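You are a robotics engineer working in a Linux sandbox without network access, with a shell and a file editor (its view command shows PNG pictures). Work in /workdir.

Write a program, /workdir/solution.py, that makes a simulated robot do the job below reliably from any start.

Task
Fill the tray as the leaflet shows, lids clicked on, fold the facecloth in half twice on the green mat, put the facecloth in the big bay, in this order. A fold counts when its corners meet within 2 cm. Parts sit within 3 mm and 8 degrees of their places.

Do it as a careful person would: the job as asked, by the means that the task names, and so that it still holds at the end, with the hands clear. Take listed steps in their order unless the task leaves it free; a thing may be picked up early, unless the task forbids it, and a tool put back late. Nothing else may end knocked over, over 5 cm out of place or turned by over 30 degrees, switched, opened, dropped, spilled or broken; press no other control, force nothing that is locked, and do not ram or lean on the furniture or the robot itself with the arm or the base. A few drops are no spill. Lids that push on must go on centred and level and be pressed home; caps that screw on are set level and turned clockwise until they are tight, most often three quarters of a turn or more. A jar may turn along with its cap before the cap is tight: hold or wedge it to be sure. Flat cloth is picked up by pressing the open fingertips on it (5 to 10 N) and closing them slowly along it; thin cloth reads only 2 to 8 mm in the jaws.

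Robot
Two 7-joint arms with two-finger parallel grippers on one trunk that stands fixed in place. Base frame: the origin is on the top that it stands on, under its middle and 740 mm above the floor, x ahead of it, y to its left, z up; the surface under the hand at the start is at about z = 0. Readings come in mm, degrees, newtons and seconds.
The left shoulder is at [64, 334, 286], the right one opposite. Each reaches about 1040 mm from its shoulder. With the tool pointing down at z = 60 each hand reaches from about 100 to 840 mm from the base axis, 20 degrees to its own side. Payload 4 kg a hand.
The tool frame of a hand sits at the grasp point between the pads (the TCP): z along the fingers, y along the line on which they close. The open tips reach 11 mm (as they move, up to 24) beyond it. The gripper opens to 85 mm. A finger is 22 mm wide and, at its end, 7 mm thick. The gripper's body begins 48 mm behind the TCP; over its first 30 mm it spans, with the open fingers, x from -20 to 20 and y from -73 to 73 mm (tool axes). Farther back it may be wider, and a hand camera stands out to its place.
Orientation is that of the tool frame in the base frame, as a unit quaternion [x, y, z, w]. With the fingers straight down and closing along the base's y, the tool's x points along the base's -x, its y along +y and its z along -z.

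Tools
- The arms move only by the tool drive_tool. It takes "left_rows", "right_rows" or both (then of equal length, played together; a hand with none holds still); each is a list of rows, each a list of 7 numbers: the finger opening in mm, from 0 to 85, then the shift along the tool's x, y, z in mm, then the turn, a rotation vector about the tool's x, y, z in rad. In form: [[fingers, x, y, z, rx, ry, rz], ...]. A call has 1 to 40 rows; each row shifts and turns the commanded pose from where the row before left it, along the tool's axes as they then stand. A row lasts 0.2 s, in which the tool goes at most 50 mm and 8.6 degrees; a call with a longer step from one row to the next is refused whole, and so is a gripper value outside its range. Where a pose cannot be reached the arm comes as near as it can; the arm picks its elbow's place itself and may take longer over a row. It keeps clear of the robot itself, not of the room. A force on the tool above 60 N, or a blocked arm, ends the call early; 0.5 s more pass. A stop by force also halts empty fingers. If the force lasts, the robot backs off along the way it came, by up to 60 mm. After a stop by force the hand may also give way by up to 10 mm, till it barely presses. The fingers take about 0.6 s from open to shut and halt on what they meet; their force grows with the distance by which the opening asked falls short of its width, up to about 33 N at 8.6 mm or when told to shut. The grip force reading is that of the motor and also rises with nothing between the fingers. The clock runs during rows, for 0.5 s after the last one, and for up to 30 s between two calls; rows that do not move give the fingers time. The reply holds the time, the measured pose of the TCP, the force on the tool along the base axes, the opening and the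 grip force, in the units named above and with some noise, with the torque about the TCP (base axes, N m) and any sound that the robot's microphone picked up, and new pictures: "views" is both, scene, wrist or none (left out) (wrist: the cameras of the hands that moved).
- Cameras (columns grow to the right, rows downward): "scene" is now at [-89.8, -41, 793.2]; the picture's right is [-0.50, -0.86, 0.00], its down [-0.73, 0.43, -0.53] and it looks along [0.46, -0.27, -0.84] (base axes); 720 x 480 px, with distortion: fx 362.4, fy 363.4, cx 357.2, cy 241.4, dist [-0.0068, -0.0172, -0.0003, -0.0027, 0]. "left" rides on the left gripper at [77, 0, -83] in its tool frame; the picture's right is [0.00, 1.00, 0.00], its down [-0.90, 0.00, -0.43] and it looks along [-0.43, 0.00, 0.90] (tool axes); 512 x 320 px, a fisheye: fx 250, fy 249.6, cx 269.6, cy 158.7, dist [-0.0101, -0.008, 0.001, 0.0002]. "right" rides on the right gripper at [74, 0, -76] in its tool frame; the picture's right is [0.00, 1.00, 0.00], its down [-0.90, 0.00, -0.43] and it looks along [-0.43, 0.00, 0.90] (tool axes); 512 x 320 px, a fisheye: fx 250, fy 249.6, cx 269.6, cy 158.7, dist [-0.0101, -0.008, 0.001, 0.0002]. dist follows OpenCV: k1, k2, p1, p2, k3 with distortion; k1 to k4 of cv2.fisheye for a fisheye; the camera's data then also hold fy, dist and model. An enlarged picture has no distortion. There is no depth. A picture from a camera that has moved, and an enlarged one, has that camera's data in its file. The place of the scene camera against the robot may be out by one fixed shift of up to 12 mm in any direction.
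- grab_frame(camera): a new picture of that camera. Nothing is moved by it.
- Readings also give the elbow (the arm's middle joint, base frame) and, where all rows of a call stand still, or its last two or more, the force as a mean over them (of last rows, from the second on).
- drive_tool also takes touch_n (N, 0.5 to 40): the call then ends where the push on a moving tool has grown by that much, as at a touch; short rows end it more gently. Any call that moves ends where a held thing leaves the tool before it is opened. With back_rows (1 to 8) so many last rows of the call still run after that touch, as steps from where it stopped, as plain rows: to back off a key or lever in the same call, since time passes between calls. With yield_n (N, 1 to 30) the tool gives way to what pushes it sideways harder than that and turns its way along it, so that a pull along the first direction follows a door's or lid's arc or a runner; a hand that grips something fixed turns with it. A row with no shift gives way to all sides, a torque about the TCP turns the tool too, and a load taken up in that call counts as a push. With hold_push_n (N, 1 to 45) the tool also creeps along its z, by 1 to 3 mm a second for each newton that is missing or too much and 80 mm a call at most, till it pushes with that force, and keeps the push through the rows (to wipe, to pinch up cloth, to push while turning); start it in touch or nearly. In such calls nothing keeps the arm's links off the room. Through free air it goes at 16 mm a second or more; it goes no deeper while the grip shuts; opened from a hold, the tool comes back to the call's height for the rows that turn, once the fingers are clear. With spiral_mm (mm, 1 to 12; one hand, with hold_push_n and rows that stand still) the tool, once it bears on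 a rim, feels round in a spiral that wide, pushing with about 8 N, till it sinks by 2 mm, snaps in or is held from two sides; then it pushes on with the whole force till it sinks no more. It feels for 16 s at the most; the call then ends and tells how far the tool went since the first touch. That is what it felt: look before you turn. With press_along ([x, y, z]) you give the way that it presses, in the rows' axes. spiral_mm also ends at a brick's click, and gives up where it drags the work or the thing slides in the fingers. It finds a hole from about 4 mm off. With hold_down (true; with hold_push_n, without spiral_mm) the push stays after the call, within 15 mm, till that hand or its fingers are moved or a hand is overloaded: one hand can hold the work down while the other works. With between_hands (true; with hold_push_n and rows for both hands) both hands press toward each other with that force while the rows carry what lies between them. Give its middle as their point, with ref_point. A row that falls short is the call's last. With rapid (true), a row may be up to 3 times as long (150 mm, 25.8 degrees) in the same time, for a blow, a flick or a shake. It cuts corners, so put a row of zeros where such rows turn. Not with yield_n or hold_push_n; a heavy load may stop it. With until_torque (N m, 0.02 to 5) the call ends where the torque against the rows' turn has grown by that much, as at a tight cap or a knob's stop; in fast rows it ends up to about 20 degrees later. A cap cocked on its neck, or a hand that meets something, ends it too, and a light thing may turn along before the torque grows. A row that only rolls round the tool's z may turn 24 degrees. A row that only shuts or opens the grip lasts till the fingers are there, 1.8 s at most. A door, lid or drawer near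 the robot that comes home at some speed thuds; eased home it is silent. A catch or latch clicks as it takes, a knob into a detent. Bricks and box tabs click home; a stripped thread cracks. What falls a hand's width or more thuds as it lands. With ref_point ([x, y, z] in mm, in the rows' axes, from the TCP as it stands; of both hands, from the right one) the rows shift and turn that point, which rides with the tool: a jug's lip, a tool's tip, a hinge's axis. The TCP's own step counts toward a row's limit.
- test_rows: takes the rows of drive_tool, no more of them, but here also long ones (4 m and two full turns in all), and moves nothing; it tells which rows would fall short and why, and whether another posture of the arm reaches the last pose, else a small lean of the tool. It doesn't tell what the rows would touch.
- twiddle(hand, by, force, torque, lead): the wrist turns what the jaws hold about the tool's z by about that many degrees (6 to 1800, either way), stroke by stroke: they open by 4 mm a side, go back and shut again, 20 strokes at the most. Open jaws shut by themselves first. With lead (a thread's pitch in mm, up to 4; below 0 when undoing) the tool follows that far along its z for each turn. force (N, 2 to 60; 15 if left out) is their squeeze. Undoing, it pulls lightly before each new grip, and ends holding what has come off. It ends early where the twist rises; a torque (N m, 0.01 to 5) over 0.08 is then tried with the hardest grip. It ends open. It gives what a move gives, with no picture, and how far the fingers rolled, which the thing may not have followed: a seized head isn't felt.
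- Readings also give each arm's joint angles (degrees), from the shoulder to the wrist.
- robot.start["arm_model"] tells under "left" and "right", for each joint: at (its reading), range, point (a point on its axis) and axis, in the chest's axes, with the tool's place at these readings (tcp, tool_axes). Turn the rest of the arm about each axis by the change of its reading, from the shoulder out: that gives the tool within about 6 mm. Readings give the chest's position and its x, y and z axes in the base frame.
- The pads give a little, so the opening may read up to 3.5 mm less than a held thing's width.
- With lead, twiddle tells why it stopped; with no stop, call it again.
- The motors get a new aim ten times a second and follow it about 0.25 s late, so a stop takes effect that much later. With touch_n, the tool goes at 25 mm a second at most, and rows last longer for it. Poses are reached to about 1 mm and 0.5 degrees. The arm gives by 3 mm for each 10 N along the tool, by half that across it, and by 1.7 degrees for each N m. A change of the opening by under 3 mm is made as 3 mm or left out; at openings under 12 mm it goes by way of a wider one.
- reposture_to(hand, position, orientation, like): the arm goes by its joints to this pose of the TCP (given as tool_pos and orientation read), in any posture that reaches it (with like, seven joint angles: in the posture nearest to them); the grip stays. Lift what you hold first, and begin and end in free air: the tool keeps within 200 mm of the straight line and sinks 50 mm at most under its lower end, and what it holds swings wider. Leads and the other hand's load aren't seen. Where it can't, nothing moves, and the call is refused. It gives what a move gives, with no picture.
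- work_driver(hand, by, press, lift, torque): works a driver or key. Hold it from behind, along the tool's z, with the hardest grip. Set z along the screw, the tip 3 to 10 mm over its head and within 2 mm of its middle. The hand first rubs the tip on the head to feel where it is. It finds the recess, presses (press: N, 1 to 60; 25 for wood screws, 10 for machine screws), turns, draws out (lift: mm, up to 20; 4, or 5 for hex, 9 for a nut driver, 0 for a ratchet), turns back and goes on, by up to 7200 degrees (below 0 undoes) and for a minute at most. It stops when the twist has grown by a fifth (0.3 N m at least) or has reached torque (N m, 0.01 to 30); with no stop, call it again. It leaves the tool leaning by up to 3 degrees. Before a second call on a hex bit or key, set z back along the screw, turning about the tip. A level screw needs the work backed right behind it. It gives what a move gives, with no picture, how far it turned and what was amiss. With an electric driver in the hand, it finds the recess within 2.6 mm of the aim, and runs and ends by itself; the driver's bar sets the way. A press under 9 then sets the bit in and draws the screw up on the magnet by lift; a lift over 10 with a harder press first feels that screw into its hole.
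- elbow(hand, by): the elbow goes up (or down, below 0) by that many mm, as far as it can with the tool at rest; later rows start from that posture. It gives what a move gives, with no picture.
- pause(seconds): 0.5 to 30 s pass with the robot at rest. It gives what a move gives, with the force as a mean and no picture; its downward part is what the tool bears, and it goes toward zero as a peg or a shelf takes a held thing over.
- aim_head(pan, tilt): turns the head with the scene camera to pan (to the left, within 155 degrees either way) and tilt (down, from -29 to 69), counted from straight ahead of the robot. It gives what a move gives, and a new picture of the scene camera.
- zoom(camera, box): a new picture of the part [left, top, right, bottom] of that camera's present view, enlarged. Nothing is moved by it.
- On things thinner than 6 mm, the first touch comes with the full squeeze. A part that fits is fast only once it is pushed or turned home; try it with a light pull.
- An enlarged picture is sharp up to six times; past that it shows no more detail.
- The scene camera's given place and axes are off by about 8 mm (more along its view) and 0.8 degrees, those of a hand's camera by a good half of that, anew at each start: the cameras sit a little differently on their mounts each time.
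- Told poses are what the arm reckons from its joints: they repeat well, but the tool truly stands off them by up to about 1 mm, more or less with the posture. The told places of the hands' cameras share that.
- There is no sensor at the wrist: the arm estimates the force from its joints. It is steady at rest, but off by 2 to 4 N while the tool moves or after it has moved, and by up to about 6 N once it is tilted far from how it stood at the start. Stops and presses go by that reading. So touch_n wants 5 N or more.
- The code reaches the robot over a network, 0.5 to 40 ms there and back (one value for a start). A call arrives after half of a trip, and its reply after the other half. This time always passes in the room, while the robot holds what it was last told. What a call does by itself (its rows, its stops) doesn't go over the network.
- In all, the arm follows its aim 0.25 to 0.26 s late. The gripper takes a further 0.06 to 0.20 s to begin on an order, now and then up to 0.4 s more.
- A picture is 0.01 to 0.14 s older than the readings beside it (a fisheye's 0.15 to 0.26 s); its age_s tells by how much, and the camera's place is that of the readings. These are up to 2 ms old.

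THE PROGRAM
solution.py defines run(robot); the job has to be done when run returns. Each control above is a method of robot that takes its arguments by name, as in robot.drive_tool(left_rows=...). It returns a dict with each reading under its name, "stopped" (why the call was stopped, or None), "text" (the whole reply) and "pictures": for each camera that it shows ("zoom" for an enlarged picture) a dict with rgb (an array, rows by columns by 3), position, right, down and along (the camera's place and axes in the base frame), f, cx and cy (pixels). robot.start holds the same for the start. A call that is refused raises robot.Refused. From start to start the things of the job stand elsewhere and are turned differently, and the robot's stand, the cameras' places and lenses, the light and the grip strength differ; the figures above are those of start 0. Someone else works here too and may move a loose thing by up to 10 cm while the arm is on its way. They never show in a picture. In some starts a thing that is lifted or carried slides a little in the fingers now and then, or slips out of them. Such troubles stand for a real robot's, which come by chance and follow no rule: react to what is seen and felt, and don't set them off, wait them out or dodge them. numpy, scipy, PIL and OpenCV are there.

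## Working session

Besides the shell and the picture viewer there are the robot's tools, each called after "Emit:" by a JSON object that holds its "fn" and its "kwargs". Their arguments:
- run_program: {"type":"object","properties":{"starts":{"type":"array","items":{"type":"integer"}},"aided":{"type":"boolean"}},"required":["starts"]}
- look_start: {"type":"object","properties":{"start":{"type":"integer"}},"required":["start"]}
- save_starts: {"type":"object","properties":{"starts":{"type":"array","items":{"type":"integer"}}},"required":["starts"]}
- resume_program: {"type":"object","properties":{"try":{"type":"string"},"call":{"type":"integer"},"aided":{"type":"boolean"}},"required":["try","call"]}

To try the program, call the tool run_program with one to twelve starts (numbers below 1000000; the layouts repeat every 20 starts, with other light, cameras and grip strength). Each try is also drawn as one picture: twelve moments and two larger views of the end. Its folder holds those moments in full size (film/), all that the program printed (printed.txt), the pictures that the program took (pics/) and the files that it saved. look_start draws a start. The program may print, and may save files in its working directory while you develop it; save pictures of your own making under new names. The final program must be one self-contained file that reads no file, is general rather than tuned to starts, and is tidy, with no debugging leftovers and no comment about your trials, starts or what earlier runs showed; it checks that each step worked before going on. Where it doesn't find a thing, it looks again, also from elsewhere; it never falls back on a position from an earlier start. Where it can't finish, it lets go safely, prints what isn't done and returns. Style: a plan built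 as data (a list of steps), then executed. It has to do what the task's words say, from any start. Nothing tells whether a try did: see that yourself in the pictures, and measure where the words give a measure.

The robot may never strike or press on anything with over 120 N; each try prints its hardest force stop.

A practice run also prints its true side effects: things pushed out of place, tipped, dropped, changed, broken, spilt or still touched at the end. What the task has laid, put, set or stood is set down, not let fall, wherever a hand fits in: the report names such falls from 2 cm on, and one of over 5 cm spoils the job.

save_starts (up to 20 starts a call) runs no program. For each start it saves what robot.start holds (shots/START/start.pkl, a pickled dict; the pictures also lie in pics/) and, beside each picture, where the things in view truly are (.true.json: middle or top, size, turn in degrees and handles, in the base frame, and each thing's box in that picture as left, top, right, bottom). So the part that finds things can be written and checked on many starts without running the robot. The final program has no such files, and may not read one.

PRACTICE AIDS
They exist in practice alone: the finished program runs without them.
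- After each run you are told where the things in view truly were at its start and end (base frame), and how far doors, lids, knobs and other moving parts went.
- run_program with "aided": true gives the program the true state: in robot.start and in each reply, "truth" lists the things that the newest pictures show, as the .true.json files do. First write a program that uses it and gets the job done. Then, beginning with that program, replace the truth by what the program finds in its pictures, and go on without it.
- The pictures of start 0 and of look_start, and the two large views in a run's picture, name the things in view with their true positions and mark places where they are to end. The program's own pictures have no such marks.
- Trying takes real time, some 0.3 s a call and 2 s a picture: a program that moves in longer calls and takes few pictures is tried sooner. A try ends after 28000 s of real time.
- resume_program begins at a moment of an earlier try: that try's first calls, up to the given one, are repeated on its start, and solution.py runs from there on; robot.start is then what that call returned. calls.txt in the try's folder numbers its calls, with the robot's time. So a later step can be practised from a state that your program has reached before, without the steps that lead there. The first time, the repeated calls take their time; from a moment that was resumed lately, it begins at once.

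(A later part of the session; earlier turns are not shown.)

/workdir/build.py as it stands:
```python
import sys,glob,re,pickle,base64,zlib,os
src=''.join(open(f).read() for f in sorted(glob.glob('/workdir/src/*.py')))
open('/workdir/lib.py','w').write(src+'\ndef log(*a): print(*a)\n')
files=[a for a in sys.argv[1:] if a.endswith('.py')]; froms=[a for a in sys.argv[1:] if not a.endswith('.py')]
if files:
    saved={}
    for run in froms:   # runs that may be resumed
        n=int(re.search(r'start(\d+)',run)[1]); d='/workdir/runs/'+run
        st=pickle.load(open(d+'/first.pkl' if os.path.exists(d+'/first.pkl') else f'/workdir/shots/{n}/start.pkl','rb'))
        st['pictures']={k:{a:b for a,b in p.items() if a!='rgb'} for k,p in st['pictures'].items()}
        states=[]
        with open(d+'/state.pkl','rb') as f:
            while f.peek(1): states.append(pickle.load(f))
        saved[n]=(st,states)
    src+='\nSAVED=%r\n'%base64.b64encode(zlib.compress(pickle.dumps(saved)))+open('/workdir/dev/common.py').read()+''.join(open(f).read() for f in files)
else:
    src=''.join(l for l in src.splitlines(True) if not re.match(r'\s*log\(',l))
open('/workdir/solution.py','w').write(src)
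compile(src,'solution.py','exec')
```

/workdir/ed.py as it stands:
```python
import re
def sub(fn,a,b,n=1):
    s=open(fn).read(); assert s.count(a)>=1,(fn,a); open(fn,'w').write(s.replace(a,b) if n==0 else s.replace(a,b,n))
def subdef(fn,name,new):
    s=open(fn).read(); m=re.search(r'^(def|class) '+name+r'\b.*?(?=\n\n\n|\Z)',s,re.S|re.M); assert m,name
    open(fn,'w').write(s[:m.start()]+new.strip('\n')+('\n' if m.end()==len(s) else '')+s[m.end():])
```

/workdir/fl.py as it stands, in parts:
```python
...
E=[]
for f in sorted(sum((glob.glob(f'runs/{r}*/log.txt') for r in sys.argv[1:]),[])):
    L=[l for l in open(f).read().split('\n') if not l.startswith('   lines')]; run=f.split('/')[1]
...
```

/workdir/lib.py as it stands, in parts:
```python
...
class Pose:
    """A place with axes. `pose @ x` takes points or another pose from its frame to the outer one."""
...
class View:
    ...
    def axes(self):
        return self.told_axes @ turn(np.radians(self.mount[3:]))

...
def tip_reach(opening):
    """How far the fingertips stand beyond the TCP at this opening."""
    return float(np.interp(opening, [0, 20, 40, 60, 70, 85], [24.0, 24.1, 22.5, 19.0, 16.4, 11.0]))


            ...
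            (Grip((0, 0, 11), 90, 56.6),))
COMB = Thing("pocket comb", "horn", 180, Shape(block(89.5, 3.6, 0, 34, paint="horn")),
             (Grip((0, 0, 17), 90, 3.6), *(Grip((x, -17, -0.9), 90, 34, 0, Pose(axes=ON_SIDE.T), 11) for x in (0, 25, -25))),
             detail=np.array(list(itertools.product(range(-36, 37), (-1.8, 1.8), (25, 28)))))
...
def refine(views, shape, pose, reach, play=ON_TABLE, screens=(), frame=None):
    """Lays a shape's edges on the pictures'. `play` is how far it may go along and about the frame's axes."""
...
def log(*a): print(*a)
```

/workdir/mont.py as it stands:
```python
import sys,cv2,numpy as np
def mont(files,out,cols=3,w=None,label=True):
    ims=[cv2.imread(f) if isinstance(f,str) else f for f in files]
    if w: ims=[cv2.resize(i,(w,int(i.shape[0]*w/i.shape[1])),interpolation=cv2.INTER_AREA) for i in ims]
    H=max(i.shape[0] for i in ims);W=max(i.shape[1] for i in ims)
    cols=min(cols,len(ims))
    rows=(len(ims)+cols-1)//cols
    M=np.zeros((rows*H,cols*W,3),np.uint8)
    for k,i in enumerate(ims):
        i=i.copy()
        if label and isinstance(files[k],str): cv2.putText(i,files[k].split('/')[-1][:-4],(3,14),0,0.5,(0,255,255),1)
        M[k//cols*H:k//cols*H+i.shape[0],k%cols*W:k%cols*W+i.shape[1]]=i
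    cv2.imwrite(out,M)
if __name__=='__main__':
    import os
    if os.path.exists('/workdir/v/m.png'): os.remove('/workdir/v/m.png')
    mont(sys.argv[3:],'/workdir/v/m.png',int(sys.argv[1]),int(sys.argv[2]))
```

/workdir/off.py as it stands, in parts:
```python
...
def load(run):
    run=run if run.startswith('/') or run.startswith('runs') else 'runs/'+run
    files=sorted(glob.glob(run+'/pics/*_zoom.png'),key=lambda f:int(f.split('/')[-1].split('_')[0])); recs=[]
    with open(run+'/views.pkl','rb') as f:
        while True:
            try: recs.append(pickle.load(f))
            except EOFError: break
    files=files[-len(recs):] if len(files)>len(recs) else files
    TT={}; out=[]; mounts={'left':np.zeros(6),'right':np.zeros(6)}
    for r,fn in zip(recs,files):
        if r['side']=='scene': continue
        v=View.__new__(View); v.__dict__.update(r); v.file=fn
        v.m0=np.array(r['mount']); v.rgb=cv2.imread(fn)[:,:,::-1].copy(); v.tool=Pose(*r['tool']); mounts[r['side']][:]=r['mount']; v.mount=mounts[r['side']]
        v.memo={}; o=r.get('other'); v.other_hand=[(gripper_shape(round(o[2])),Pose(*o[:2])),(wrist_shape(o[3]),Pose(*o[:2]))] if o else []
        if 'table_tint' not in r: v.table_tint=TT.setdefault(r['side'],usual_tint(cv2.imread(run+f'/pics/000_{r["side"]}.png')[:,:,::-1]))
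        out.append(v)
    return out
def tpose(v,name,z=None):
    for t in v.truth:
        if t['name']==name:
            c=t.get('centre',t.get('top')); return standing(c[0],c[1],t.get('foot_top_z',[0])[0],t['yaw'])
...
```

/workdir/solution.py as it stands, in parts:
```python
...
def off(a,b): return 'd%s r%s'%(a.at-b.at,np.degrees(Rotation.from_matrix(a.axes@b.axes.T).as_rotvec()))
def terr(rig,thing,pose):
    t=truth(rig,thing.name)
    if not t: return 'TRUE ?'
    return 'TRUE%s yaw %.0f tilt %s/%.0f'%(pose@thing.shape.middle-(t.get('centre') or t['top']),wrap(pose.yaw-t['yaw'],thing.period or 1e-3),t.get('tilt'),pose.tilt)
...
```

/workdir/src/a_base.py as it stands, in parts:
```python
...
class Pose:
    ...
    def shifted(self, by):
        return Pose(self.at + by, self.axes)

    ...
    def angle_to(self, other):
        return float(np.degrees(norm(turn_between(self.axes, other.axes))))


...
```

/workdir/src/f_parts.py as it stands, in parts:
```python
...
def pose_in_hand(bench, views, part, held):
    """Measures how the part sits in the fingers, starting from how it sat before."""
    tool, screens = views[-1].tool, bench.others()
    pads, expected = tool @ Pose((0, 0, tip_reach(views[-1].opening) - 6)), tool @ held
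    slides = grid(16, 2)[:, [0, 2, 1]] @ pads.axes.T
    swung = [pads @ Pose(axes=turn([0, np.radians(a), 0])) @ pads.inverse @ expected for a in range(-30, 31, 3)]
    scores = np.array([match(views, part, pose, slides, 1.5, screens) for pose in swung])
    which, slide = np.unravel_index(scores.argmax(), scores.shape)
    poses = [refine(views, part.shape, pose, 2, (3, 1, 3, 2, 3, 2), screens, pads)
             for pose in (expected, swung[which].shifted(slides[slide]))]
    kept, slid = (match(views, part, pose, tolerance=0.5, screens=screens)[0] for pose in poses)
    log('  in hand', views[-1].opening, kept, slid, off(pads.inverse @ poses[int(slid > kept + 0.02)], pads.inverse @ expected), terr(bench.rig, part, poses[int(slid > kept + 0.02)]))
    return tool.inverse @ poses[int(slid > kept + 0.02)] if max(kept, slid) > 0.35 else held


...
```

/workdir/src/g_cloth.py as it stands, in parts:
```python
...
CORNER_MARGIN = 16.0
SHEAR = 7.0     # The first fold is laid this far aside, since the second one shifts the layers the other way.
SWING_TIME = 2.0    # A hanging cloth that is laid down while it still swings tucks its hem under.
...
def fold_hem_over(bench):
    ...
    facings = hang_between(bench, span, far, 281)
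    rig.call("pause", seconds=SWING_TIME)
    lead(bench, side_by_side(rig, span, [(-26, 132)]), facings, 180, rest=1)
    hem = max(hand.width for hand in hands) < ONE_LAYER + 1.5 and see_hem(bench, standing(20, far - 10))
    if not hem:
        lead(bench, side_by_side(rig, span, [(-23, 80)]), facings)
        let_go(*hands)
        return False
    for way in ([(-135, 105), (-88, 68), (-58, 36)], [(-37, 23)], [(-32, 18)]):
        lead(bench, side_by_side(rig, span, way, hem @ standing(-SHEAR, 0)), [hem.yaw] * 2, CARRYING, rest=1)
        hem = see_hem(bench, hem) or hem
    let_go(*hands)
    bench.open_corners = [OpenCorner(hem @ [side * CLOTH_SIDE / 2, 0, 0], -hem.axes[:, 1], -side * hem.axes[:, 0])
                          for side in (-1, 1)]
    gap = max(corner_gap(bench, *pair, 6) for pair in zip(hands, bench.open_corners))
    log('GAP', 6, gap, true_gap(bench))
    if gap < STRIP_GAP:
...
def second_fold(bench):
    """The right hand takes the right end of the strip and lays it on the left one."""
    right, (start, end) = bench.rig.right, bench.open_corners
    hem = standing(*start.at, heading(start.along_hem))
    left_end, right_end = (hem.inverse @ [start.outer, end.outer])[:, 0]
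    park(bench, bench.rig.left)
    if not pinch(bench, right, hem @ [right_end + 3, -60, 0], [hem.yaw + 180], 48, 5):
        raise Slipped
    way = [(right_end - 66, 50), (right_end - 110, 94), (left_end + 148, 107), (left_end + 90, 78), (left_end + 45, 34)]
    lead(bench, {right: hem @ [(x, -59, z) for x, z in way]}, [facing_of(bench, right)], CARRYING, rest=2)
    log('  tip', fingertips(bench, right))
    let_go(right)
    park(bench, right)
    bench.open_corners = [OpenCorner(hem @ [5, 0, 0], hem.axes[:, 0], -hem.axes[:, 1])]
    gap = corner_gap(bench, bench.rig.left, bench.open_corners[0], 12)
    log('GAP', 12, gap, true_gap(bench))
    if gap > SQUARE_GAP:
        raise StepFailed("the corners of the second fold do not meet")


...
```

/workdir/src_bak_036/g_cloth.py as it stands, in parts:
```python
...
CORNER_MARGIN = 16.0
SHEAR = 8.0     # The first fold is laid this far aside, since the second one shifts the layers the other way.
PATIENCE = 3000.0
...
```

```bash
cd /workdir && cat > a.py <<'E'
from off import *
import re
lib.log=lambda *a:None
al=np.array([1,-1,0])/2**.5
R=[]
for run in sorted(glob.glob('runs/032_*')+glob.glob('runs/037_*')):
    if not os.path.exists(run+'/views.pkl'): continue
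    txt=open(run+'/log.txt').read()
    if 'STEP put the pocket' not in txt: continue
    txt=txt[txt.index('STEP put the pocket'):]; txt=txt[:txt.find('STEP put the toothbrush in')]
    ev=re.findall(r'in hand ([\d.]+) \S+ \S+ d\[(.*?)\] r\[(.*?)\] TRUE\[(.*?)\].*\n  measure tray.*TRUE\[(.*?)\]',txt)
    V=load(run)
    ks=[i for i,v in enumerate(V) if 'comb' in str(getattr(v,'tag','')) and v.side=='right' and V[i-1].side=='left' and i+2<len(V) and V[i+1].side=='right' and V[i+2].side=='left' and V[i+2].n-V[i-1].n==3]
    if len(ks)!=len(ev): print('skip',run,len(ks),len(ev)); continue
    n=0
    for k,e in zip(ks,ev):
        l,r=V[k-1],V[k]; l.mount=l.m0; r.mount=r.m0
        t=[t for t in r.truth if t['name']=='pocket comb']
        if not t or t[0]['tilt']>1 or float(e[0])>6 or abs(t[0]['centre'][0]-327)>10: continue
        n+=1
        if n>2: break
        d,rr,te,tr=[np.array(x.split(),float) for x in e[1:]]
        true=tpose(r,'pocket comb'); true.at[2]=t[0]['centre'][2]-17
        pads=r.tool@Pose((0,0,tip_reach(4)-6))
        exp=Pose(true.at+te-pads.axes@d,true.axes)
        row=[(exp.at-true.at-tr)@al,(te-tr)@al]
        for views in ([r],):
            for play in ((3,1,3,2,3,2),(3,1,.3,2,.3,2)):
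                p=refine(views,COMB.shape,exp,2,play,[],pads); row.append((p.at-true.at-tr)@al)
        R.append(row); print(run[5:],np.array(row),'tray %.1f'%(tr@al))
R=np.array(R); print(R.mean(0),R.std(0),np.corrcoef(R.T))
E
python3 a.py
```

```text
032_start132 [-1.54 -2.33  0.61 -3.62] tray 0.4
032_start132 [ 0.27 -0.64 -2.07  0.53] tray 0.3
032_start133 [-2.88 -0.78 -1.03 -1.23] tray 1.6
032_start135 [2.06 2.26 0.49 1.29] tray -0.2
032_start136 [-0.86  0.71 -0.18  0.64] tray 0.3
032_start137 [-1.71  0.49 -0.11  0.03] tray 0.7
032_start138 [1.54 0.14 0.2  0.5 ] tray -1.6
032_start139 [ 0.66  0.35 -1.38  5.97] tray -0.1
032_start140 [-1.2   0.   -0.77  1.9 ] tray 0.6
032_start141 [ 0.74 -0.57  1.6   0.29] tray -1.3
032_start142 [-1.74  1.56 -3.92 -0.84] tray 0.6
032_start142 [-0.76  1.13 -2.64 -3.18] tray -0.3
032_start143 [-1.55 -4.45 -5.83 -0.77] tray 0.1
032_start143 [-5.04 -3.75 -1.18 -2.16] tray -0.0
037_start196 [ 1.22  3.32 -0.09  0.76] tray -0.6
037_start196 [ 0.23  3.54 -0.01  0.35] tray -0.5
037_start197 [-0.58  3.82 -1.13  0.62] tray 0.4
037_start197 [0.4  4.6  0.17 0.67] tray 0.4
037_start198 [0.94 0.85 0.48 0.68] tray -2.4
037_start199 [-0.71  0.49 -0.34  0.09] tray 0.3
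037_start200 [-1.01 -0.21 -0.84 -0.44] tray 1.6
037_start201 [ 0.54  4.24 -1.72  0.12] tray -1.8
037_start201 [-0.61  2.69 -1.88  0.14] tray -2.2
037_start202 [-1.14 -0.14 -0.36 -0.43] tray 0.0
037_start203 [-0.12  1.98  0.19  0.71] tray 0.5
037_start204 [-1.42  0.28 -2.35  0.01] tray 0.2
037_start205 [-3.15  1.84 -1.26 -1.1 ] tray 2.1
037_start205 [-1.6  -0.71 -1.78 -1.21] tray 2.5
037_start206 [0.97 1.77 1.19 1.44] tray -0.6
037_start207 [-1.02 -2.33 -1.57 -2.28] tray -0.9
037_start207 [-1.9  -1.48 -3.76 -3.17] tray -1.2
[-0.68  0.6  -1.01 -0.12] [1.47 2.15 1.55 1.75] [[1.   0.52 0.42 0.56]
 [0.52 1.   0.34 0.4 ]
 [0.42 0.34 1.   0.3 ]
 [0.56 0.4  0.3  1.  ]]
```

```bash
cd /workdir && for t in fh fc fg; do echo "== $t"; python3 $t.py 037 2>&1 | head -50; done; cat fc.py
```

```text
== fh
L 037 201 p  -6 t  3.7 w 4.0 depth 161 150 149 tip   6 -42 held [-12  -1   4] off [-10 -13] n666
L 037 198 p  -8 t  0.7 w 3.9 depth 161 150 147 tip   5 -38 held [-16  -1   4] off [-12 -12] n474
L 037 205 p  -3 t  4.5 w 3.6 depth 151 148 150 tip  13 -47 held [-12  -1   6] off [ -7 -10] n530
L 037 203 p  -3 t  3.8 w 4.1 depth 163 150 151 tip   8 -39 held [-12   0   5] off [-7 -8] n335
L 037 202 p  -5 t  3.2 w 4.0 depth   0 149 148 tip   6 -37 held [-12  -1   5] off [-8 -7] n330
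L 037 207 p  -4 t  3.6 w 4.0 depth 161 148 149 tip   4 -39 held [-12  -1   4] off [-11  -7] n570
L 037 205 p  -3 t  2.5 w 6.0 depth 161 148 148 tip   9 -35 held [-15   0   4] off [-7 -6] n590
L 037 196 p  -5 t  0.9 w 6.8 depth 162 149 148 tip   5 -35 held [-15  -1   3] off [-12  -6] n580
L 037 199 p  -5 t  2.4 w 6.0 depth   0 152 150 tip   7 -34 held [-11  -1   4] off [-2 -5] n497
L 037 204 p  -4 t  0.3 w 3.9 depth   0 148 149 tip   6 -32 held [-14   0   3] off [-9 -3] n338
L 037 200 p  -7 t  0.1 w 5.9 depth   0 151 152 tip   4 -32 held [-13  -2   5] off [-10  -2] n372
R 037 199 p  -7 t  1.9 w 4.8 depth 161 150 149 tip -19 -35 held [10 -1  2] off [-11  -3] n498
R 037 205 p  -4 t  2.4 w 4.8 depth 156 152 151 tip -16 -31 held [ 7 -2  0] off [-11   0] n531
R 037 200 p  -5 t  2.2 w 6.8 depth 153 150 152 tip -19 -33 held [14 -2  3] off [-7  0] n373
R 037 203 p  -4 t  2.4 w 3.7 depth 157 153 153 tip -19 -33 held [ 9 -1  1] off [-13   0] n336
R 037 205 p  -2 t  2.4 w 5.2 depth 153 151 151 tip -20 -32 held [ 9 -1  1] off [-13   2] n591
R 037 207 p  -7 t  1.6 w 4.4 depth 152 151 151 tip -22 -32 held [14  0  3] off [-10   2] n571
R 037 202 p  -2 t  3.2 w 4.7 depth 153 153 153 tip -20 -34 held [11  0  2] off [-11   2] n331
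R 037 201 p  -4 t  2.0 w 6.0 depth 155 153 154 tip -22 -35 held [14  0  3] off [-11   2] n667
R 037 198 p  -8 t  2.2 w 3.9 depth 154 154 155 tip -22 -31 held [15 -1  4] off [-10   3] n475
R 037 204 p  -6 t  2.0 w 4.3 depth 153 152 151 tip -20 -32 held [11 -1  3] off [-11   3] n339
R 037 196 p  -3 t  2.2 w 6.1 depth 150 148 150 tip -21 -31 held [13  0  2] off [-14   9] n581
== fc
037 196 f1 L -12  -6 R -14   9 | w 8.0 held TR   9  -4 BR  52 -18 | TL -12  -6 TR -16  -2 BR -11 -10 z 13 22 max 16 meas 17
037 198 f1 L -12 -12 R -10   3 | w 8.3 held TR  18  -3 BR  63 -22 | TL -11  -8 TR -19  -5 BR -10  -6 z 14 26 max 20 meas 14 | TL  -9  -7 TR -12  -1 BR  -2  -6 max 12 meas 13
037 199 f1 L  -2  -5 R -11  -3 | w 8.4 held TR  22  -9 BR  69 -17 | TL  -2  -5 TR  -4  -8 BR   6  -4 z 14 21 max 11 meas 13
037 200 f1 L -10  -2 R  -7   0 | w 7.6 held TR  18  -1 BR  68 -17 | TL  -9  -2 TR -14  -5 BR   0   0 z 12 19 max 15 meas 15 | TL  -2  -2 TR  -5  -7 BR  11  -3 max 16 meas 16
037 201 f1 L -10 -13 R -11   2 | w 7.2 held TR  19   1 BR  68 -22 | TL -11 -11 TR -16  -2 BR  -5  -1 z 14 29 max 16 meas 13
037 202 f1 L  -8  -7 R -11   2 | w 8.6 held TR  17  -0 BR  65 -16 | TL  -7  -8 TR -14  -2 BR  -5  -1 z 12 19 max 14 meas 14 | TL  -2  -8 TR -10  -2 BR   3   0 max 13 meas 13
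037 203 f1 L  -7  -8 R -13   0 | w 7.1 held TR  18  -4 BR  61 -11 | TL  -6  -8 TR  -7  -5 BR   1  -2 z 14 19 max 10 meas  9 | TL  -7  -7 TR  -8  -5 BR   3  -1 max 12 meas 13
037 204 f1 L  -9  -3 R -11   3 | w 7.0 held TR  17   1 BR  69 -22 | TL  -9  -4 TR -10   1 BR  -3   1 z 12 19 max 10 meas 11 | TL  -7  -2 TR  -8   2 BR   2   2 max 10 meas 12
037 205 f1 L  -7  -6 R -13   2 | w 7.6 held TR  19  -3 BR  61 -12 | TL  -7  -6 TR  -9  -6 BR  -1  -4 z 15 20 max 11 meas 11 | TL  -5  -7 TR  -8  -9 BR   4  -8 max 12 meas 12
037 207 f1 L -11  -7 R -10   2 | w 8.0 held TR  18   1 BR  64 -15 | TL -10  -8 TR -15  -1 BR  -3  -0 z 14 20 max 15 meas 13 | TL  -9  -7 TR -10  -1 BR   4   0 max 15 meas 13
== fg
037 198 STOW t 5.84 w 9.1 BLmove   2 -11 -19 -10 | -11 -20 -10 |  -9 -12  -3 |  -9 -12  -2 z [11 17 22 35]
037 200 STOW t 5.79 w 11.2 BLmove   0  -9 -14   0 |  -9 -14   1 |  -3  -4  10 |  -2  -5  11 z [11 16 22 28]
037 202 STOW t 5.98 w 9.7 BLmove   2  -7 -14  -5 |  -7 -14  -5 |  -2  -9   4 |  -2 -10   3 z [11 16 21 27]
037 203 STOW t 5.44 w 8.5 BLmove   0  -6  -7   1 |  -7  -8   0 |  -7  -8   4 |  -7  -8   3 z [11 16 22 27]
037 204 STOW t 5.56 w 8.2 BLmove  -2  -9 -10  -3 |  -9  -9  -2 |  -7  -7   3 |  -7  -8   2 z [11 15 20 27]
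037 205 STOW t 5.67 w 8.4 BLmove   1  -7  -9  -1 |  -8 -10  -1 |  -5  -8   4 |  -5  -8   4 z [11 17 23 28]
037 207 STOW t 5.66 w 8.8 BLmove   1 -10 -15  -3 | -12 -16  -2 |  -8  -9   4 |  -9 -10   4 z [11 17 22 27]
"""fold-2 analysis: corners relative to the lowest one; x toward the spine, y beyond the hem"""
import sys,re,glob,numpy as np,itertools
def T(l):
    m=re.search(r'T(\[\[.*?\]\])',l); return np.array(eval(m[1]),float) if m else None
mp=lambda c:max(np.linalg.norm((a-b)[:2]) for a,b in itertools.combinations(c,2))
for f in sorted(sum((glob.glob(f'runs/{r}*/log.txt') for r in sys.argv[1:]),[])):
    L=open(f).read().split('\n')
    for i,l in enumerate(L):
        if not l.startswith('GAP 12'): continue
        j=max(k for k in range(i) if L[k].startswith('  led') and len(re.findall(r'\b[lr](\d):(\d+)',L[k]))==2 and int(re.findall(r'\b[lr](\d):(\d+)',L[k])[0][1])<50); g=re.findall(r'\b[lr](\d):(\d+)',L[j])
        tl,tr=int(g[0][0]),int(g[1][0]); bl=(2*tl-tr)%4; br=(2*tr-tl)%4
        p=max(k for k in range(i) if L[k].startswith('  pinch'))
        c0=next(T(L[k]) for k in range(p-1,0,-1) if T(L[k]) is not None); c1=next(T(L[k]) for k in range(i,0,-1) if T(L[k]) is not None)
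        h=T(L[max(k for k in range(i) if L[k].startswith('  led'))])
        x=(c0[br]-c0[bl])[:2]; x/=np.linalg.norm(x); R=np.array([x,[-x[1],x[0]]])
        r=lambda c,a,b,R=R:'%3.0f %3.0f'%tuple(R@(c[a]-c[b])[:2])
        out=f"{f[5:8]} {f.split('start')[1].split('/')[0]} f1 L {r(c0,tl,bl)} R {r(c0,tr,br)} | w {re.search(r' w (\S+)',L[p])[1]} held TR {r(h,tr,bl)} BR {r(h,br,bl)} | TL {r(c1,tl,bl)} TR {r(c1,tr,bl)} BR {r(c1,br,bl)} z {c1[tr,2]:.0f} {c1[br,2]:.0f} max {mp(c1):2.0f} meas {float(l.split()[2]):2.0f}"
        for k in range(i+1,len(L)):
            if L[k].startswith(('GAP','stage')): break
            if L[k].startswith('STOWED'):
                c2=next(T(L[q]) for q in range(k,0,-1) if T(L[q]) is not None); E=np.eye(2)
                out+=f" | TL {r(c2,tl,bl,E)} TR {r(c2,tr,bl,E)} BR {r(c2,br,bl,E)} max {mp(c2):2.0f} meas {float(L[k].split()[1]):2.0f}"; break
        print(out)
```

```bash
cd /workdir && cp -r src src_bak_037 && cat > a.py <<'E'
from ed import *
f='src/g_cloth.py'
sub(f,"SHEAR = 7.0 ","SHEAR = 8.0 ")
sub(f,"[(-37, 23)], [(-32, 18)]","[(-36, 23)], [(-30, 18)]")
sub(f,"(left_end + 90, 78), (left_end + 45, 34)]","(left_end + 91, 78), (left_end + 47, 34)]")
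sub(f,"[(x, -59, z) for x, z in way]","[(x, -58, z) for x, z in way]")
f='src/f_parts.py'
sub(f,'''    """Measures how the part sits in the fingers, starting from how it sat before."""''','''    """Measures how the part sits in the fingers, starting from how it sat before. The left camera sees the comb nearly
    end on, so a small shift along the comb counts only as far as the hand's own camera bears it out."""''')
sub(f,"""    log('  in hand', views[-1].opening, kept, slid, off(pads.inverse @ poses[int(slid > kept + 0.02)], pads.inverse @ expected), terr(bench.rig, part, poses[int(slid > kept + 0.02)]))
    return tool.inverse @ poses[int(slid > kept + 0.02)] if max(kept, slid) > 0.35 else held
""","""    found, along = poses[int(slid > kept + 0.02)] if max(kept, slid) > 0.35 else expected, pads.axes[:, 0]
    shift = (found.at - expected.at) @ pads.axes
    if part is COMB and found.angle_to(expected) < 4 and np.all(np.abs(shift) < [7, 3, 2.5]):
        own = refine(views[-1:], part.shape, expected, 2, (3, 1, 0.3, 2, 0.3, 2), screens, pads)
        found = found.shifted(along * (np.median([0, shift[0], (own.at - expected.at) @ along]) - shift[0]))
    log('  in hand', views[-1].opening, kept, slid, off(pads.inverse @ found, pads.inverse @ expected), terr(bench.rig, part, found))
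    return tool.inverse @ found
""")
E
python3 a.py; python3 build.py; awk 'length>120 {print FILENAME": "FNR": "$0}' solution.py; cat src/a_base.py src/a_pictures.py
```

```text
solution.py: 707:              (Grip((0, 0, 17), 90, 3.6), *(Grip((x, -17, -0.9), 90, 34, 0, Pose(axes=ON_SIDE.T), 11) for x in (0, 25, -25))),
solution.py: 858:     near, around = (ndimage.gaussian_filter(votes.reshape(-1, side, side), np.array([0.5, k, k]) * thing.shape.radius / 14,
solution.py: 866:     """Turns and shifts a pose in all ways, in ever finer steps, while the pictures agree better; returns score and pose."""
solution.py: 902:             if min(cv2.minAreaRect(np.float32(pixels))[1]) > 0.25 * view.f * min(thing.shape.size) / norm(view.eye - pose.at):
solution.py: 925:     is_level = (side == 2 or not thing.girths) and normal[2] > (0.998 if side == 2 else 0.99) and abs(shift[2] - floor) < 3
solution.py: 1099:         tracks.append(np.vstack([np.linspace(start.at, via, bend, endpoint=False), np.linspace(via, goal.at, 49 - bend)]))
solution.py: 1101:     lifts = np.transpose([relief.lift(tracks[:, k, None] + cloud @ axes.T) for k, axes in enumerate(turns)]) + margin + 2
solution.py: 1358:     return shown > 0.7 and match([view], thing, pose, grid(4, 2), 2, screens).max() < (0.2 if thing in bench.faint else 0.3)
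solution.py: 1389:         pairs, middle = itertools.product(self.part.alike(bench.poses[self.part]), self.goals(bench)), self.part.shape.middle
solution.py: 1451:     """The strain and the hand's pose for seating a part that it holds in this way; the pose is None if there is none."""
solution.py: 1464:     """How to take a part: the grip, its pose on the part, the hand's pose, its opening and the way that it comes from."""
solution.py: 1812:             layers = np.dstack([(red > PINK[0]) & (yellow < PINK[1] + 0.15 * red), (red > -0.1) & (light > -0.5), clear])
solution.py: 1957:     inset, inset_aside = (edge_inset(bench, view, corner.outer + UP * (level + 3), *order) for order in (ways, ways[::-1]))
solution.py: 1959:     return max(np.hypot(inset + 1, 5), np.hypot(max(overhang, inset - overhang), max(overhang_aside, inset_aside, widening)))
solution.py: 2101:     """Lifts the cloth with one hand and lays it out so that its lowest corner trails; returns the way that it points."""
solution.py: 2131:     options = sorted(itertools.product(range(-90, 91, 30), range(-60, 61, 30)), key=lambda ends: norm(wrap(ends - wished)))
solution.py: 2185:     """The right hand keeps a corner. The left takes an edge, and then the corner that trails: a neighbour of the first."""
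solution.py: 2287:         lead(bench, {rig.left: hem @ [(0, -90, 75), (0, -150, 95), (0, -180, 75)]}, [facing_of(bench, rig.left)], CARRYING)
solution.py: 2367:     gap = corner_gap(bench, right, OpenCorner(bay @ (-74, 78, -8), bay.axes[:, 0], -bay.axes[:, 1], corner.depth + 2), 20)
"""Packs a wash set: fills the tray, folds the facecloth twice and lays it in the big bay."""
import contextlib
import functools
import itertools
from dataclasses import dataclass

import cv2
import numpy as np
from scipy import ndimage
from scipy.spatial.transform import Rotation

UP = np.array([0.0, 0.0, 1.0])


class StepFailed(Exception):
    """A step could not be done, or its check did not pass."""


class Slipped(StepFailed):
    def __init__(self):
        super().__init__("what the hand held has left it")


# ---------------------------------------------------------------- geometry

def unit(v):
    v = np.asarray(v, float)
    return v / np.maximum(np.linalg.norm(v, axis=-1, keepdims=True), 1e-9)


def norm(v):
    return float(np.linalg.norm(v))


def wrap(angle, period=360.0):
    return (angle + period / 2) % period - period / 2


def heading(v):
    return float(np.degrees(np.arctan2(v[1], v[0])))


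def toward(angle):
    return np.array([np.cos(np.radians(angle)), np.sin(np.radians(angle)), 0.0])


def at_height(p, z):
    return np.array([p[0], p[1], z], float)


def turn(vector):
    return Rotation.from_rotvec(vector).as_matrix()


def turn_z(angle):
    return turn(UP * np.radians(angle))


def turn_between(a, b):
    """The rotation vector, in the axes of a, that takes the axes a to the axes b."""
    return Rotation.from_matrix(a.T @ b).as_rotvec()


def hand_axes(facing, lean=0.0, lean_to=0.0):
    """Fingers down with the camera toward `facing`; the wrist then leans by `lean` toward `lean_to`."""
    x = toward(facing)
    down = np.column_stack([x, np.cross(-UP, x), -UP])
    return turn(toward(lean_to + 90) * np.radians(lean)) @ down


def split_axes(axes):
    """A hand's axes as its facing and its lean (a rotation vector)."""
    axis = np.cross(-UP, axes[:, 2])
    lean = unit(axis) * np.arctan2(norm(axis), -axes[2, 2])
    return heading(turn(-lean) @ axes[:, 0]), lean


class Pose:
    """A place with axes. `pose @ x` takes points or another pose from its frame to the outer one."""

    def __init__(self, at=(0, 0, 0), axes=None):
        self.at = np.array(at, float)
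        self.axes = np.eye(3) if axes is None else axes

    def __matmul__(self, other):
        if isinstance(other, Pose):
            return Pose(self @ other.at, self.axes @ other.axes)
        return np.asarray(other, float) @ self.axes.T + self.at

    @property
    def inverse(self):
        return Pose(-self.at @ self.axes, self.axes.T)

    @property
    def yaw(self):
        return heading(self.axes[:, 0])

    @property
    def tilt(self):
        return float(np.degrees(np.arccos(np.clip(self.axes[2, 2], -1, 1))))

    def shifted(self, by):
        return Pose(self.at + by, self.axes)

    def raised(self, by):
        return self.shifted(UP * by)

    def angle_to(self, other):
        return float(np.degrees(norm(turn_between(self.axes, other.axes))))


def standing(x, y, z=0.0, yaw=0.0):
    return Pose((x, y, z), turn_z(yaw))


# ---------------------------------------------------------------- pictures

class View:
    """An undistorted picture of a hand's camera. Its pose follows that camera's mount correction."""

    def __init__(self, picture, hand):
        self.rgb = np.asarray(picture["rgb"], np.uint8)
        self.f = float(picture["f"])
        self.middle = np.array([picture["cx"], picture["cy"]], float)
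        self.told_eye = np.array(picture["position"], float)
        self.told_axes = camera_axes(picture)
        self.mount, self.table_tint = hand.mount, hand.table_tint
        self.tool = Pose(hand.pose.at, self.told_axes @ hand.camera.axes.T)
        self.opening = hand.width
        self.other_hand = hand.other.bodies()
        self.memo = {}

    @property
    def eye(self):
        return self.told_eye + self.told_axes @ self.mount[:3]

    @property
    def axes(self):
        return self.told_axes @ turn(np.radians(self.mount[3:]))

    def project(self, points):
        local = (np.asarray(points, float) - self.eye) @ self.axes
        return local[..., :2] / np.maximum(local[..., 2:], 1e-3) * self.f + self.middle

    def rays(self, pixels):
        flat = (np.asarray(pixels, float) - self.middle) / self.f
        return unit(np.concatenate([flat, np.ones_like(flat[..., :1])], -1) @ self.axes.T)

    def on_level(self, pixels, z):
        rays, eye = self.rays(pixels), self.eye
        return eye + rays * (z - eye[2]) / np.minimum(rays[..., 2:], -1e-3)

    def frames(self, pixels, border=2):
        size = np.array(self.rgb.shape[1::-1])
        return np.all((pixels >= border) & (pixels <= size - 1 - border), -1)


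def camera_axes(picture):
    return Rotation.from_matrix(np.column_stack([picture[k] for k in ("right", "down", "along")])).as_matrix()


def sample(image, pixels):
    """Bilinear values of an image at an array of (column, row) pixels."""
    flat = np.clip(pixels, -1e4, 1e4).astype(np.float32).reshape(-1, 2)
    grid = np.concatenate([flat, np.zeros((1024 - len(flat) % 1024, 2), np.float32)]).reshape(-1, 1024, 2)
    values = cv2.remap(image, grid, None, cv2.INTER_LINEAR, borderMode=cv2.BORDER_REPLICATE)
    return values.reshape((-1,) + image.shape[2:])[:len(flat)].reshape(pixels.shape[:-1] + image.shape[2:])


def disc(radius):
    return cv2.getStructuringElement(cv2.MORPH_ELLIPSE, (2 * radius + 1,) * 2)


def per_view(function):
    """Works a picture's derived map out only once."""
    @functools.wraps(function)
    def remembered(view, *arguments):
        if (function, arguments) not in view.memo:
            view.memo[function, arguments] = function(view, *arguments)
        return view.memo[function, arguments]
    return remembered


def tints(rgb):
    """Logs of red over green, of green over blue and of the brightness."""
    logs = np.log(cv2.GaussianBlur(rgb.astype(np.float32), (0, 0), 1) + 6)
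    return np.dstack([logs[..., 0] - logs[..., 1], logs[..., 1] - logs[..., 2], logs.max(2)])


def usual_tint(rgb):
    """A first guess of the table's tint: the middle of the brighter half of a picture."""
    values = tints(np.asarray(rgb)).reshape(-1, 3)
    return np.median(values[values[:, 2] > np.median(values[:, 2])], 0)


# Each paint against the table: its palest tint, its deepest tint, a tolerance, and its range of brightness.
PAINTS = {
    "wood": ((0.14, 0.19), (0.25, 0.37), 0.06, (-1.3, 1.0)),
    "brown": ((0.14, 0.08), (0.32, 0.26), 0.05, (-2.0, -0.2)),
    "horn": ((0.22, 0.10), (0.45, 0.32), 0.07, (-3.0, -0.7)),
    "teal": ((-0.3, 0.02), (-0.9, 0.09), 0.08, (-1.2, 1.0)),
    "mat": ((-0.26, -0.02), (-0.34, -0.02), 0.06, (-2.0, -0.4)),
    "cream": ((0.005, 0.04), (0.04, 0.10), 0.03, (0.0, 1.0)),
    "blue": ((-0.22, -0.33), (-0.7, -0.8), 0.09, (-1.6, 0.6)),
    "sky": ((-0.12, -0.15), (-0.3, -0.33), 0.05, (-0.9, 1.0)),
    "orange": ((0.21, 0.42), (0.4, 1.3), 0.07, (-0.8, 1.0)),
    "red": ((0.4, 0.09), (1.2, 0.06), 0.12, (-1.2, 1.0)),
    "white": ((0.12, 0.08), (-0.03, -0.1), 0.05, (-0.6, 1.0)),
    "paper": ((-0.02, -0.1), (0.08, 0.08), 0.06, (-0.3, 1.0)),
    "": ((0.0, 0.0), (0.1, 0.1), 0.1, (-3.0, 1.0)),
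}


@per_view
def tint_map(view):
    return tints(view.rgb) - view.table_tint.astype(np.float32)


@per_view
def burnt_out(view):
    """For each pixel and colour, from 0 to 1, whether it is brighter than the camera can show."""
    return np.clip((cv2.GaussianBlur(view.rgb.astype(np.float32), (0, 0), 1) - 248) / 5, 0, 1)


@per_view
def paint_map(view, paint):
    """For each pixel, from 0 to 1, how much it looks like this paint. Pale paints may be burnt out."""
    pale, deep, tolerance, brightness = (np.float32(value) for value in PAINTS[paint])
    tint, light = tint_map(view)[..., :2] - pale, tint_map(view)[..., 2]
    if np.abs(pale).max() < 0.13:
        tint += np.clip(-tint, 0, 0.25 * burnt_out(view)[..., :2])
    share = np.clip(tint @ (deep - pale) / np.sum((deep - pale) ** 2), 0, 1)
    miss = np.sum((tint - share[..., None] * (deep - pale)) ** 2, -1) / tolerance ** 2
    return np.exp(-0.5 * (miss + ((light - np.clip(light, *brightness)) / 0.35) ** 2))
```

```bash
cd /workdir && sed -n 80,400p src/e_bench.py | grep -v "^\s*log("
```

```text
class Bench:
    """The robot's knowledge of the table: the pose at which each thing was last seen."""

    def __init__(self, rig):
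        self.rig = rig
        self.poses = {MAST: Pose(), ARM_FOOT: Pose(at_height(rig.right.shoulder, 0))}
        self.carriers = {}
        self.faint = set()
        self.open_corners = None

    def note(self, thing, pose):
        """Notes a new pose; what stands in the thing has gone along with it."""
        for rider, carrier in self.carriers.items():
            if carrier is thing:
                self.poses[rider] = pose @ self.poses[thing].inverse @ self.poses[rider]
        self.poses[thing] = pose

    def is_over_tray(self, point):
        return bool(np.all(np.abs(self.poses[TRAY].inverse @ point)[:2] < TRAY.shape.size[:2] / 2))

    def others(self, *without):
        return [(thing.shape, pose) for thing, pose in self.poses.items() if thing not in without]

    def gap(self, shape, pose, without=(), limit=25.0):
        for other in self.others(*without):
            limit = gap_between(shape, pose, *other, limit)
        return limit

    def hand_gap(self, hand, pose, opening, without=(), limit=25.0):
        gripper = gripper_shape(round(opening))
        for shape, spare in ((gripper, 0), (hand.wrist, 2)):
            limit = min(limit + spare, (pose @ shape.corners)[:, 2].min())
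            limit = self.gap(shape, pose, without, limit) - spare
        return limit

    def travel(self, hand, goal, load=None, speed=FAST, rest=2):
        """Takes the hand to a pose past whatever stands between; `load` is a held thing with its pose in the hand."""
        return hand.move(*plan_route(self, hand, goal, load), speed=speed, rest=rest)

    def look_from(self, hand, point, facing=None):
        self.travel(hand, hand.leaned(point, hand.outward(point) if facing is None else facing))
        return hand.look()

    def spot(self, views, thing, middle, reach, ways=None, needed=SEEN):
        """Searches the views for a thing and notes its pose; tells whether it was there."""
        tolerance = max(1.0, thing.shape.radius / 60)
        ways = ways or turned_ways(thing, Pose(), 0, thing.period)
        own = [thing, *(rider for rider, carrier in self.carriers.items() if carrier is thing)]
        likely = (pose for pose in search(views, thing, at_height(middle, 0), reach, ways)
                  if thing is MAT or self.gap(thing.shape, pose.raised(2), own, 0) > -3)
        poses = [refine(views, thing.shape, pose, 4 * tolerance) for pose in itertools.islice(likely, 5)]
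        scores = [match(views, thing, pose, tolerance=tolerance, screens=self.others(*own))[0] for pose in poses]
        if max(scores, default=0) < needed:
            return False
        self.note(thing, poses[np.argmax(scores)])
        return True


def balance_colours(view, points):
    """Sets the camera's table tint from points of which most lie on the bare table."""
    pixels = view.project(points)
    values = sample(tints(view.rgb), pixels[view.frames(pixels)])
    for radius in (0.15, 0.08, 0.05):
        near = values[np.linalg.norm((values - view.table_tint) * [1, 1, 0.12], axis=1) < radius]
        if len(near) > 20:
            view.table_tint[:] = np.median(near, 0)
    view.memo.clear()


def calibrate(views, tray, tray_known=False):
    """Corrects the camera's mount on the tray; returns the tray's pose and how well the pictures support it."""
    mount, fits = views[0].mount, []
    for shape, depth in itertools.product((TRAY.shape, Shape(*RINGS)), (0, -7, 7, -14, 14)):
        mount[:] = [0, 0, depth, 0, 0, 0]
        pose, _ = fit_mount(views, shape, tray, (24, 16, 8), tray_known)
        fits.append((*fit_mount(views, TRAY.shape, pose, (6, 4, 3, 2, 1, 1), tray_known), mount.copy()))
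    pose, support, mount[:] = max(fits, key=lambda fit: fit[1])
    return pose, support


def find_tray(bench):
    """Finds the tray, and corrects the right camera's mount on its seats."""
    hand = bench.rig.right
    first = hand.outward(hand.pose.at)
    for swing in (0, 30, -30, 60, 90):
        view = bench.look_from(hand, at_height(hand.shoulder + toward(first + swing) * 430, LOOKOUT_HEIGHT + 30))
        if bench.spot([view], TRAY, view.on_level(view.middle, 0), 250):
            middle = bench.poses[TRAY].at
            view = bench.look_from(hand, middle + toward(hand.outward(middle)) * 50 + UP * (LOOKOUT_HEIGHT + 30))
            balance_colours(view, middle + grid(260, 12))
            if bench.spot([view], TRAY, middle, 150):
                break
    else:
        raise StepFailed("the tray was not found")
    for _ in range(3):
        seats, views = bench.poses[TRAY] @ [0, -100, 15], []
        for roll, height in ((0, 170), (100, 160), (95, 110), (0, 100), (-95, 110)):
            hand.move(Pose(seats + UP * height, hand_axes(hand.outward(seats) + roll)), rest=2)
            views.append(hand.look(seats, 115))
        bench.poses[TRAY], support = calibrate(views, bench.poses[TRAY])
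        if support > 0.5:
            return
    raise StepFailed("the tray's seats could not be measured")


def find_leaflet(bench):
    """Finds the leaflet, so that the hands keep clear of it."""
    hand, tray = bench.rig.right, bench.poses[TRAY]
    views, facing_tray = [], turned_ways(LEAFLET, Pose(), tray.yaw - 45, tray.yaw + 45)
    for gaze in (115, 70, 150, 35):
        away = tray.yaw + gaze + 180
        facing = hand.outward(tray.at) + np.clip(wrap(away - hand.outward(tray.at)), -120, 120)
        bench.travel(hand, Pose(tray @ [0, -40, LOOKOUT_HEIGHT], hand_axes(facing, 35, away)))
        views.append(hand.look())
        if len(views) > 1 and bench.spot(views, LEAFLET, tray @ [0, 330, 0], 130 * len(views), facing_tray, 0.36):
            return
    raise StepFailed("the leaflet was not found")


def post_watcher(bench):
    """Sets the left hand where its camera sees the tray's seats from the side, and corrects that camera's mount."""
    hand, tray = bench.rig.left, bench.poses[TRAY]
    seats = tray @ [0, -100, 20]
    gaze = hand.outward(seats)
    for point in ([-270, 120, 170], [-250, 100, 200]):
        bench.travel(hand, Pose(tray @ point, hand_axes(gaze - 120, -24, gaze)), rest=3)
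        views = [hand.look(tray.at, 260), hand.look(seats, 125), hand.look(tray @ [55, -100, 20], 65)]
        balance_colours(views[0], tray @ [260, 0, 0] + grid(150, 10))
        _, support = calibrate(views, tray, tray_known=True)
        if support > 0.4:
            return
    raise StepFailed("the left camera could not be set on the tray")


def survey(bench, facing_change=0):
    hand, tray = bench.rig.right, bench.poses[TRAY]
    lookouts = [tray @ [x, y, LOOKOUT_HEIGHT] for x, y in ((150, 110), (330, 110), (330, -110), (150, -130))]
    return [bench.look_from(hand, point, hand.outward(point) + facing_change) for point in lookouts]


def note_holder(bench, views):
    """The holder's ring is at the end where the toothbrush stands."""
    ways = [bench.poses[HOLDER] @ standing(0, 0, 0, yaw) for yaw in (0, 180)]
    pose = max(ways, key=lambda way: match(views, BRUSH, way @ standing(0, -62, 8), grid(6, 2), 2).max())
    pose = refine(views, HOLDER.shape, pose, 5)
    bench.poses.update({HOLDER: pose, BRUSH: pose @ standing(0, -62, 8), COMB: pose @ standing(0, 27, 8, 90)})
    bench.carriers.update({BRUSH: HOLDER, COMB: HOLDER})


def find_parts(bench):
    middle = bench.poses[TRAY] @ [250, 20, 0]
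    for facing_change in (0, 70, -70):
        views = survey(bench, facing_change)
        missing = [thing for thing in LOOSE_THINGS
                   if thing not in bench.poses and not bench.spot(views, thing, middle, 270 + abs(facing_change))]
        if HOLDER in bench.poses and BRUSH not in bench.poses:
            note_holder(bench, views)
        if not missing:
            return
    raise StepFailed("not found: " + ", ".join(thing.name for thing in missing))


def look_round(bench, point, height, radius):
    """Views of a point from four sides."""
    hand, views = bench.rig.right, []
    hand.fingers = 85.0
    for roll in np.array([130, 45, -45, -130]) * np.copysign(1, hand.roll(hand.pose)):
        facing = hand.outward(point) + roll
        bench.travel(hand, hand.leaned(at_height(point + toward(facing) * 80, height), facing), rest=3)
        views.append(hand.look(point, radius))
    return views


def likeliest_fallen(bench, views, thing, middle, reach):
    """The pose that fits the views best among those that rest low and are not another thing's; or None."""
    def is_free(pose):
        taken = (place @ shape.middle for shape, place in bench.others(TRAY, MAT))
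        lowest = (pose @ thing.shape.corners)[:, 2].min()
        return -6 < lowest < 46 and all(norm(pose @ thing.shape.middle - point) > 4 for point in taken)

    spots = paint_spots(views, thing, middle, reach, bench.others(TRAY, MAT))[:4]
    poses = [pose for spot in spots for _, pose in search_tumbled(views, thing, spot) if is_free(pose)]
    return max(poses, key=lambda pose: match(views, thing, pose, tolerance=2, screens=bench.others())[0], default=None)


def find_fallen(bench, thing, last):
    """Looks from all sides for a thing that may lie any way round: from high up, and then from close by."""
    bench.poses.pop(thing, None)
    bench.carriers.pop(thing, None)
    screens, last = bench.others(), at_height(last, 10)
    for reach in (150, 300, 450):
        pose = likeliest_fallen(bench, look_round(bench, last, 200 + reach / 2, reach + 50), thing, last, reach)
        if pose:
            views = look_round(bench, pose @ thing.shape.middle, 150, thing.shape.radius + 25)
            pose = likeliest_fallen(bench, views, thing, pose @ thing.shape.middle, thing.shape.radius + 25)
        if pose:
            pose = refine(views, thing.shape, climb(views, thing, pose, (2, 1), screens)[1], 2, FREE, screens)
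            pose = refine(views, thing.shape, right_way_up(views, thing, pose, screens), 1.5, FREE, screens)
            if match(views, thing, pose, screens=screens)[0] > GLIMPSED:
                bench.poses[thing] = levelled(thing, pose)
                if bench.is_over_tray(pose.at):
                    bench.carriers[thing] = TRAY
                return
    raise StepFailed(f"the {thing.name} was not found again")


def find_again(bench, thing):
    """Looks for a thing that is no longer where it was seen: first as it stood before, then lying any way."""
    hand, last = bench.rig.right, bench.poses[thing]
    if last.tilt < 1 and thing not in bench.carriers:
        facings = [hand.outward(last.at) + roll for roll in (-70, 70)]
        views = [bench.look_from(hand, at_height(last.at + toward(way) * 40, LOOKOUT_HEIGHT), way) for way in facings]
        if bench.spot(views, thing, last.at, 170) or bench.spot(views + survey(bench), thing, last.at, 300):
            if norm(bench.poses[thing].at - last.at) < 5:
                bench.faint.add(thing)
            return
    if thing is HOLDER:
        raise StepFailed("the brush holder was not found again")
    find_fallen(bench, thing, last @ thing.shape.middle)


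def has_left(bench, view, thing):
    """Whether the view plainly shows the thing's noted place without it."""
    pose = bench.poses[thing]
    points = pose @ thing.shape.cloud[::5]
    screens = bench.others(thing, TRAY)
    shown = tally(view, open_pixels(view)[None], points[unscreened(view, points, screens), None])[1].sum() / len(points)
    return shown > 0.7 and match([view], thing, pose, grid(4, 2), 2, screens).max() < (0.2 if thing in bench.faint else 0.3)


def keep_track(bench, view):
    """Finds anew the loose things that this view shows to have been moved; tells whether there were any."""
    moved = [thing for thing in LOOSE_THINGS
             if thing in bench.poses and thing not in bench.carriers and has_left(bench, view, thing)]
    for thing in moved:
        find_again(bench, thing)
    return bool(moved)
```

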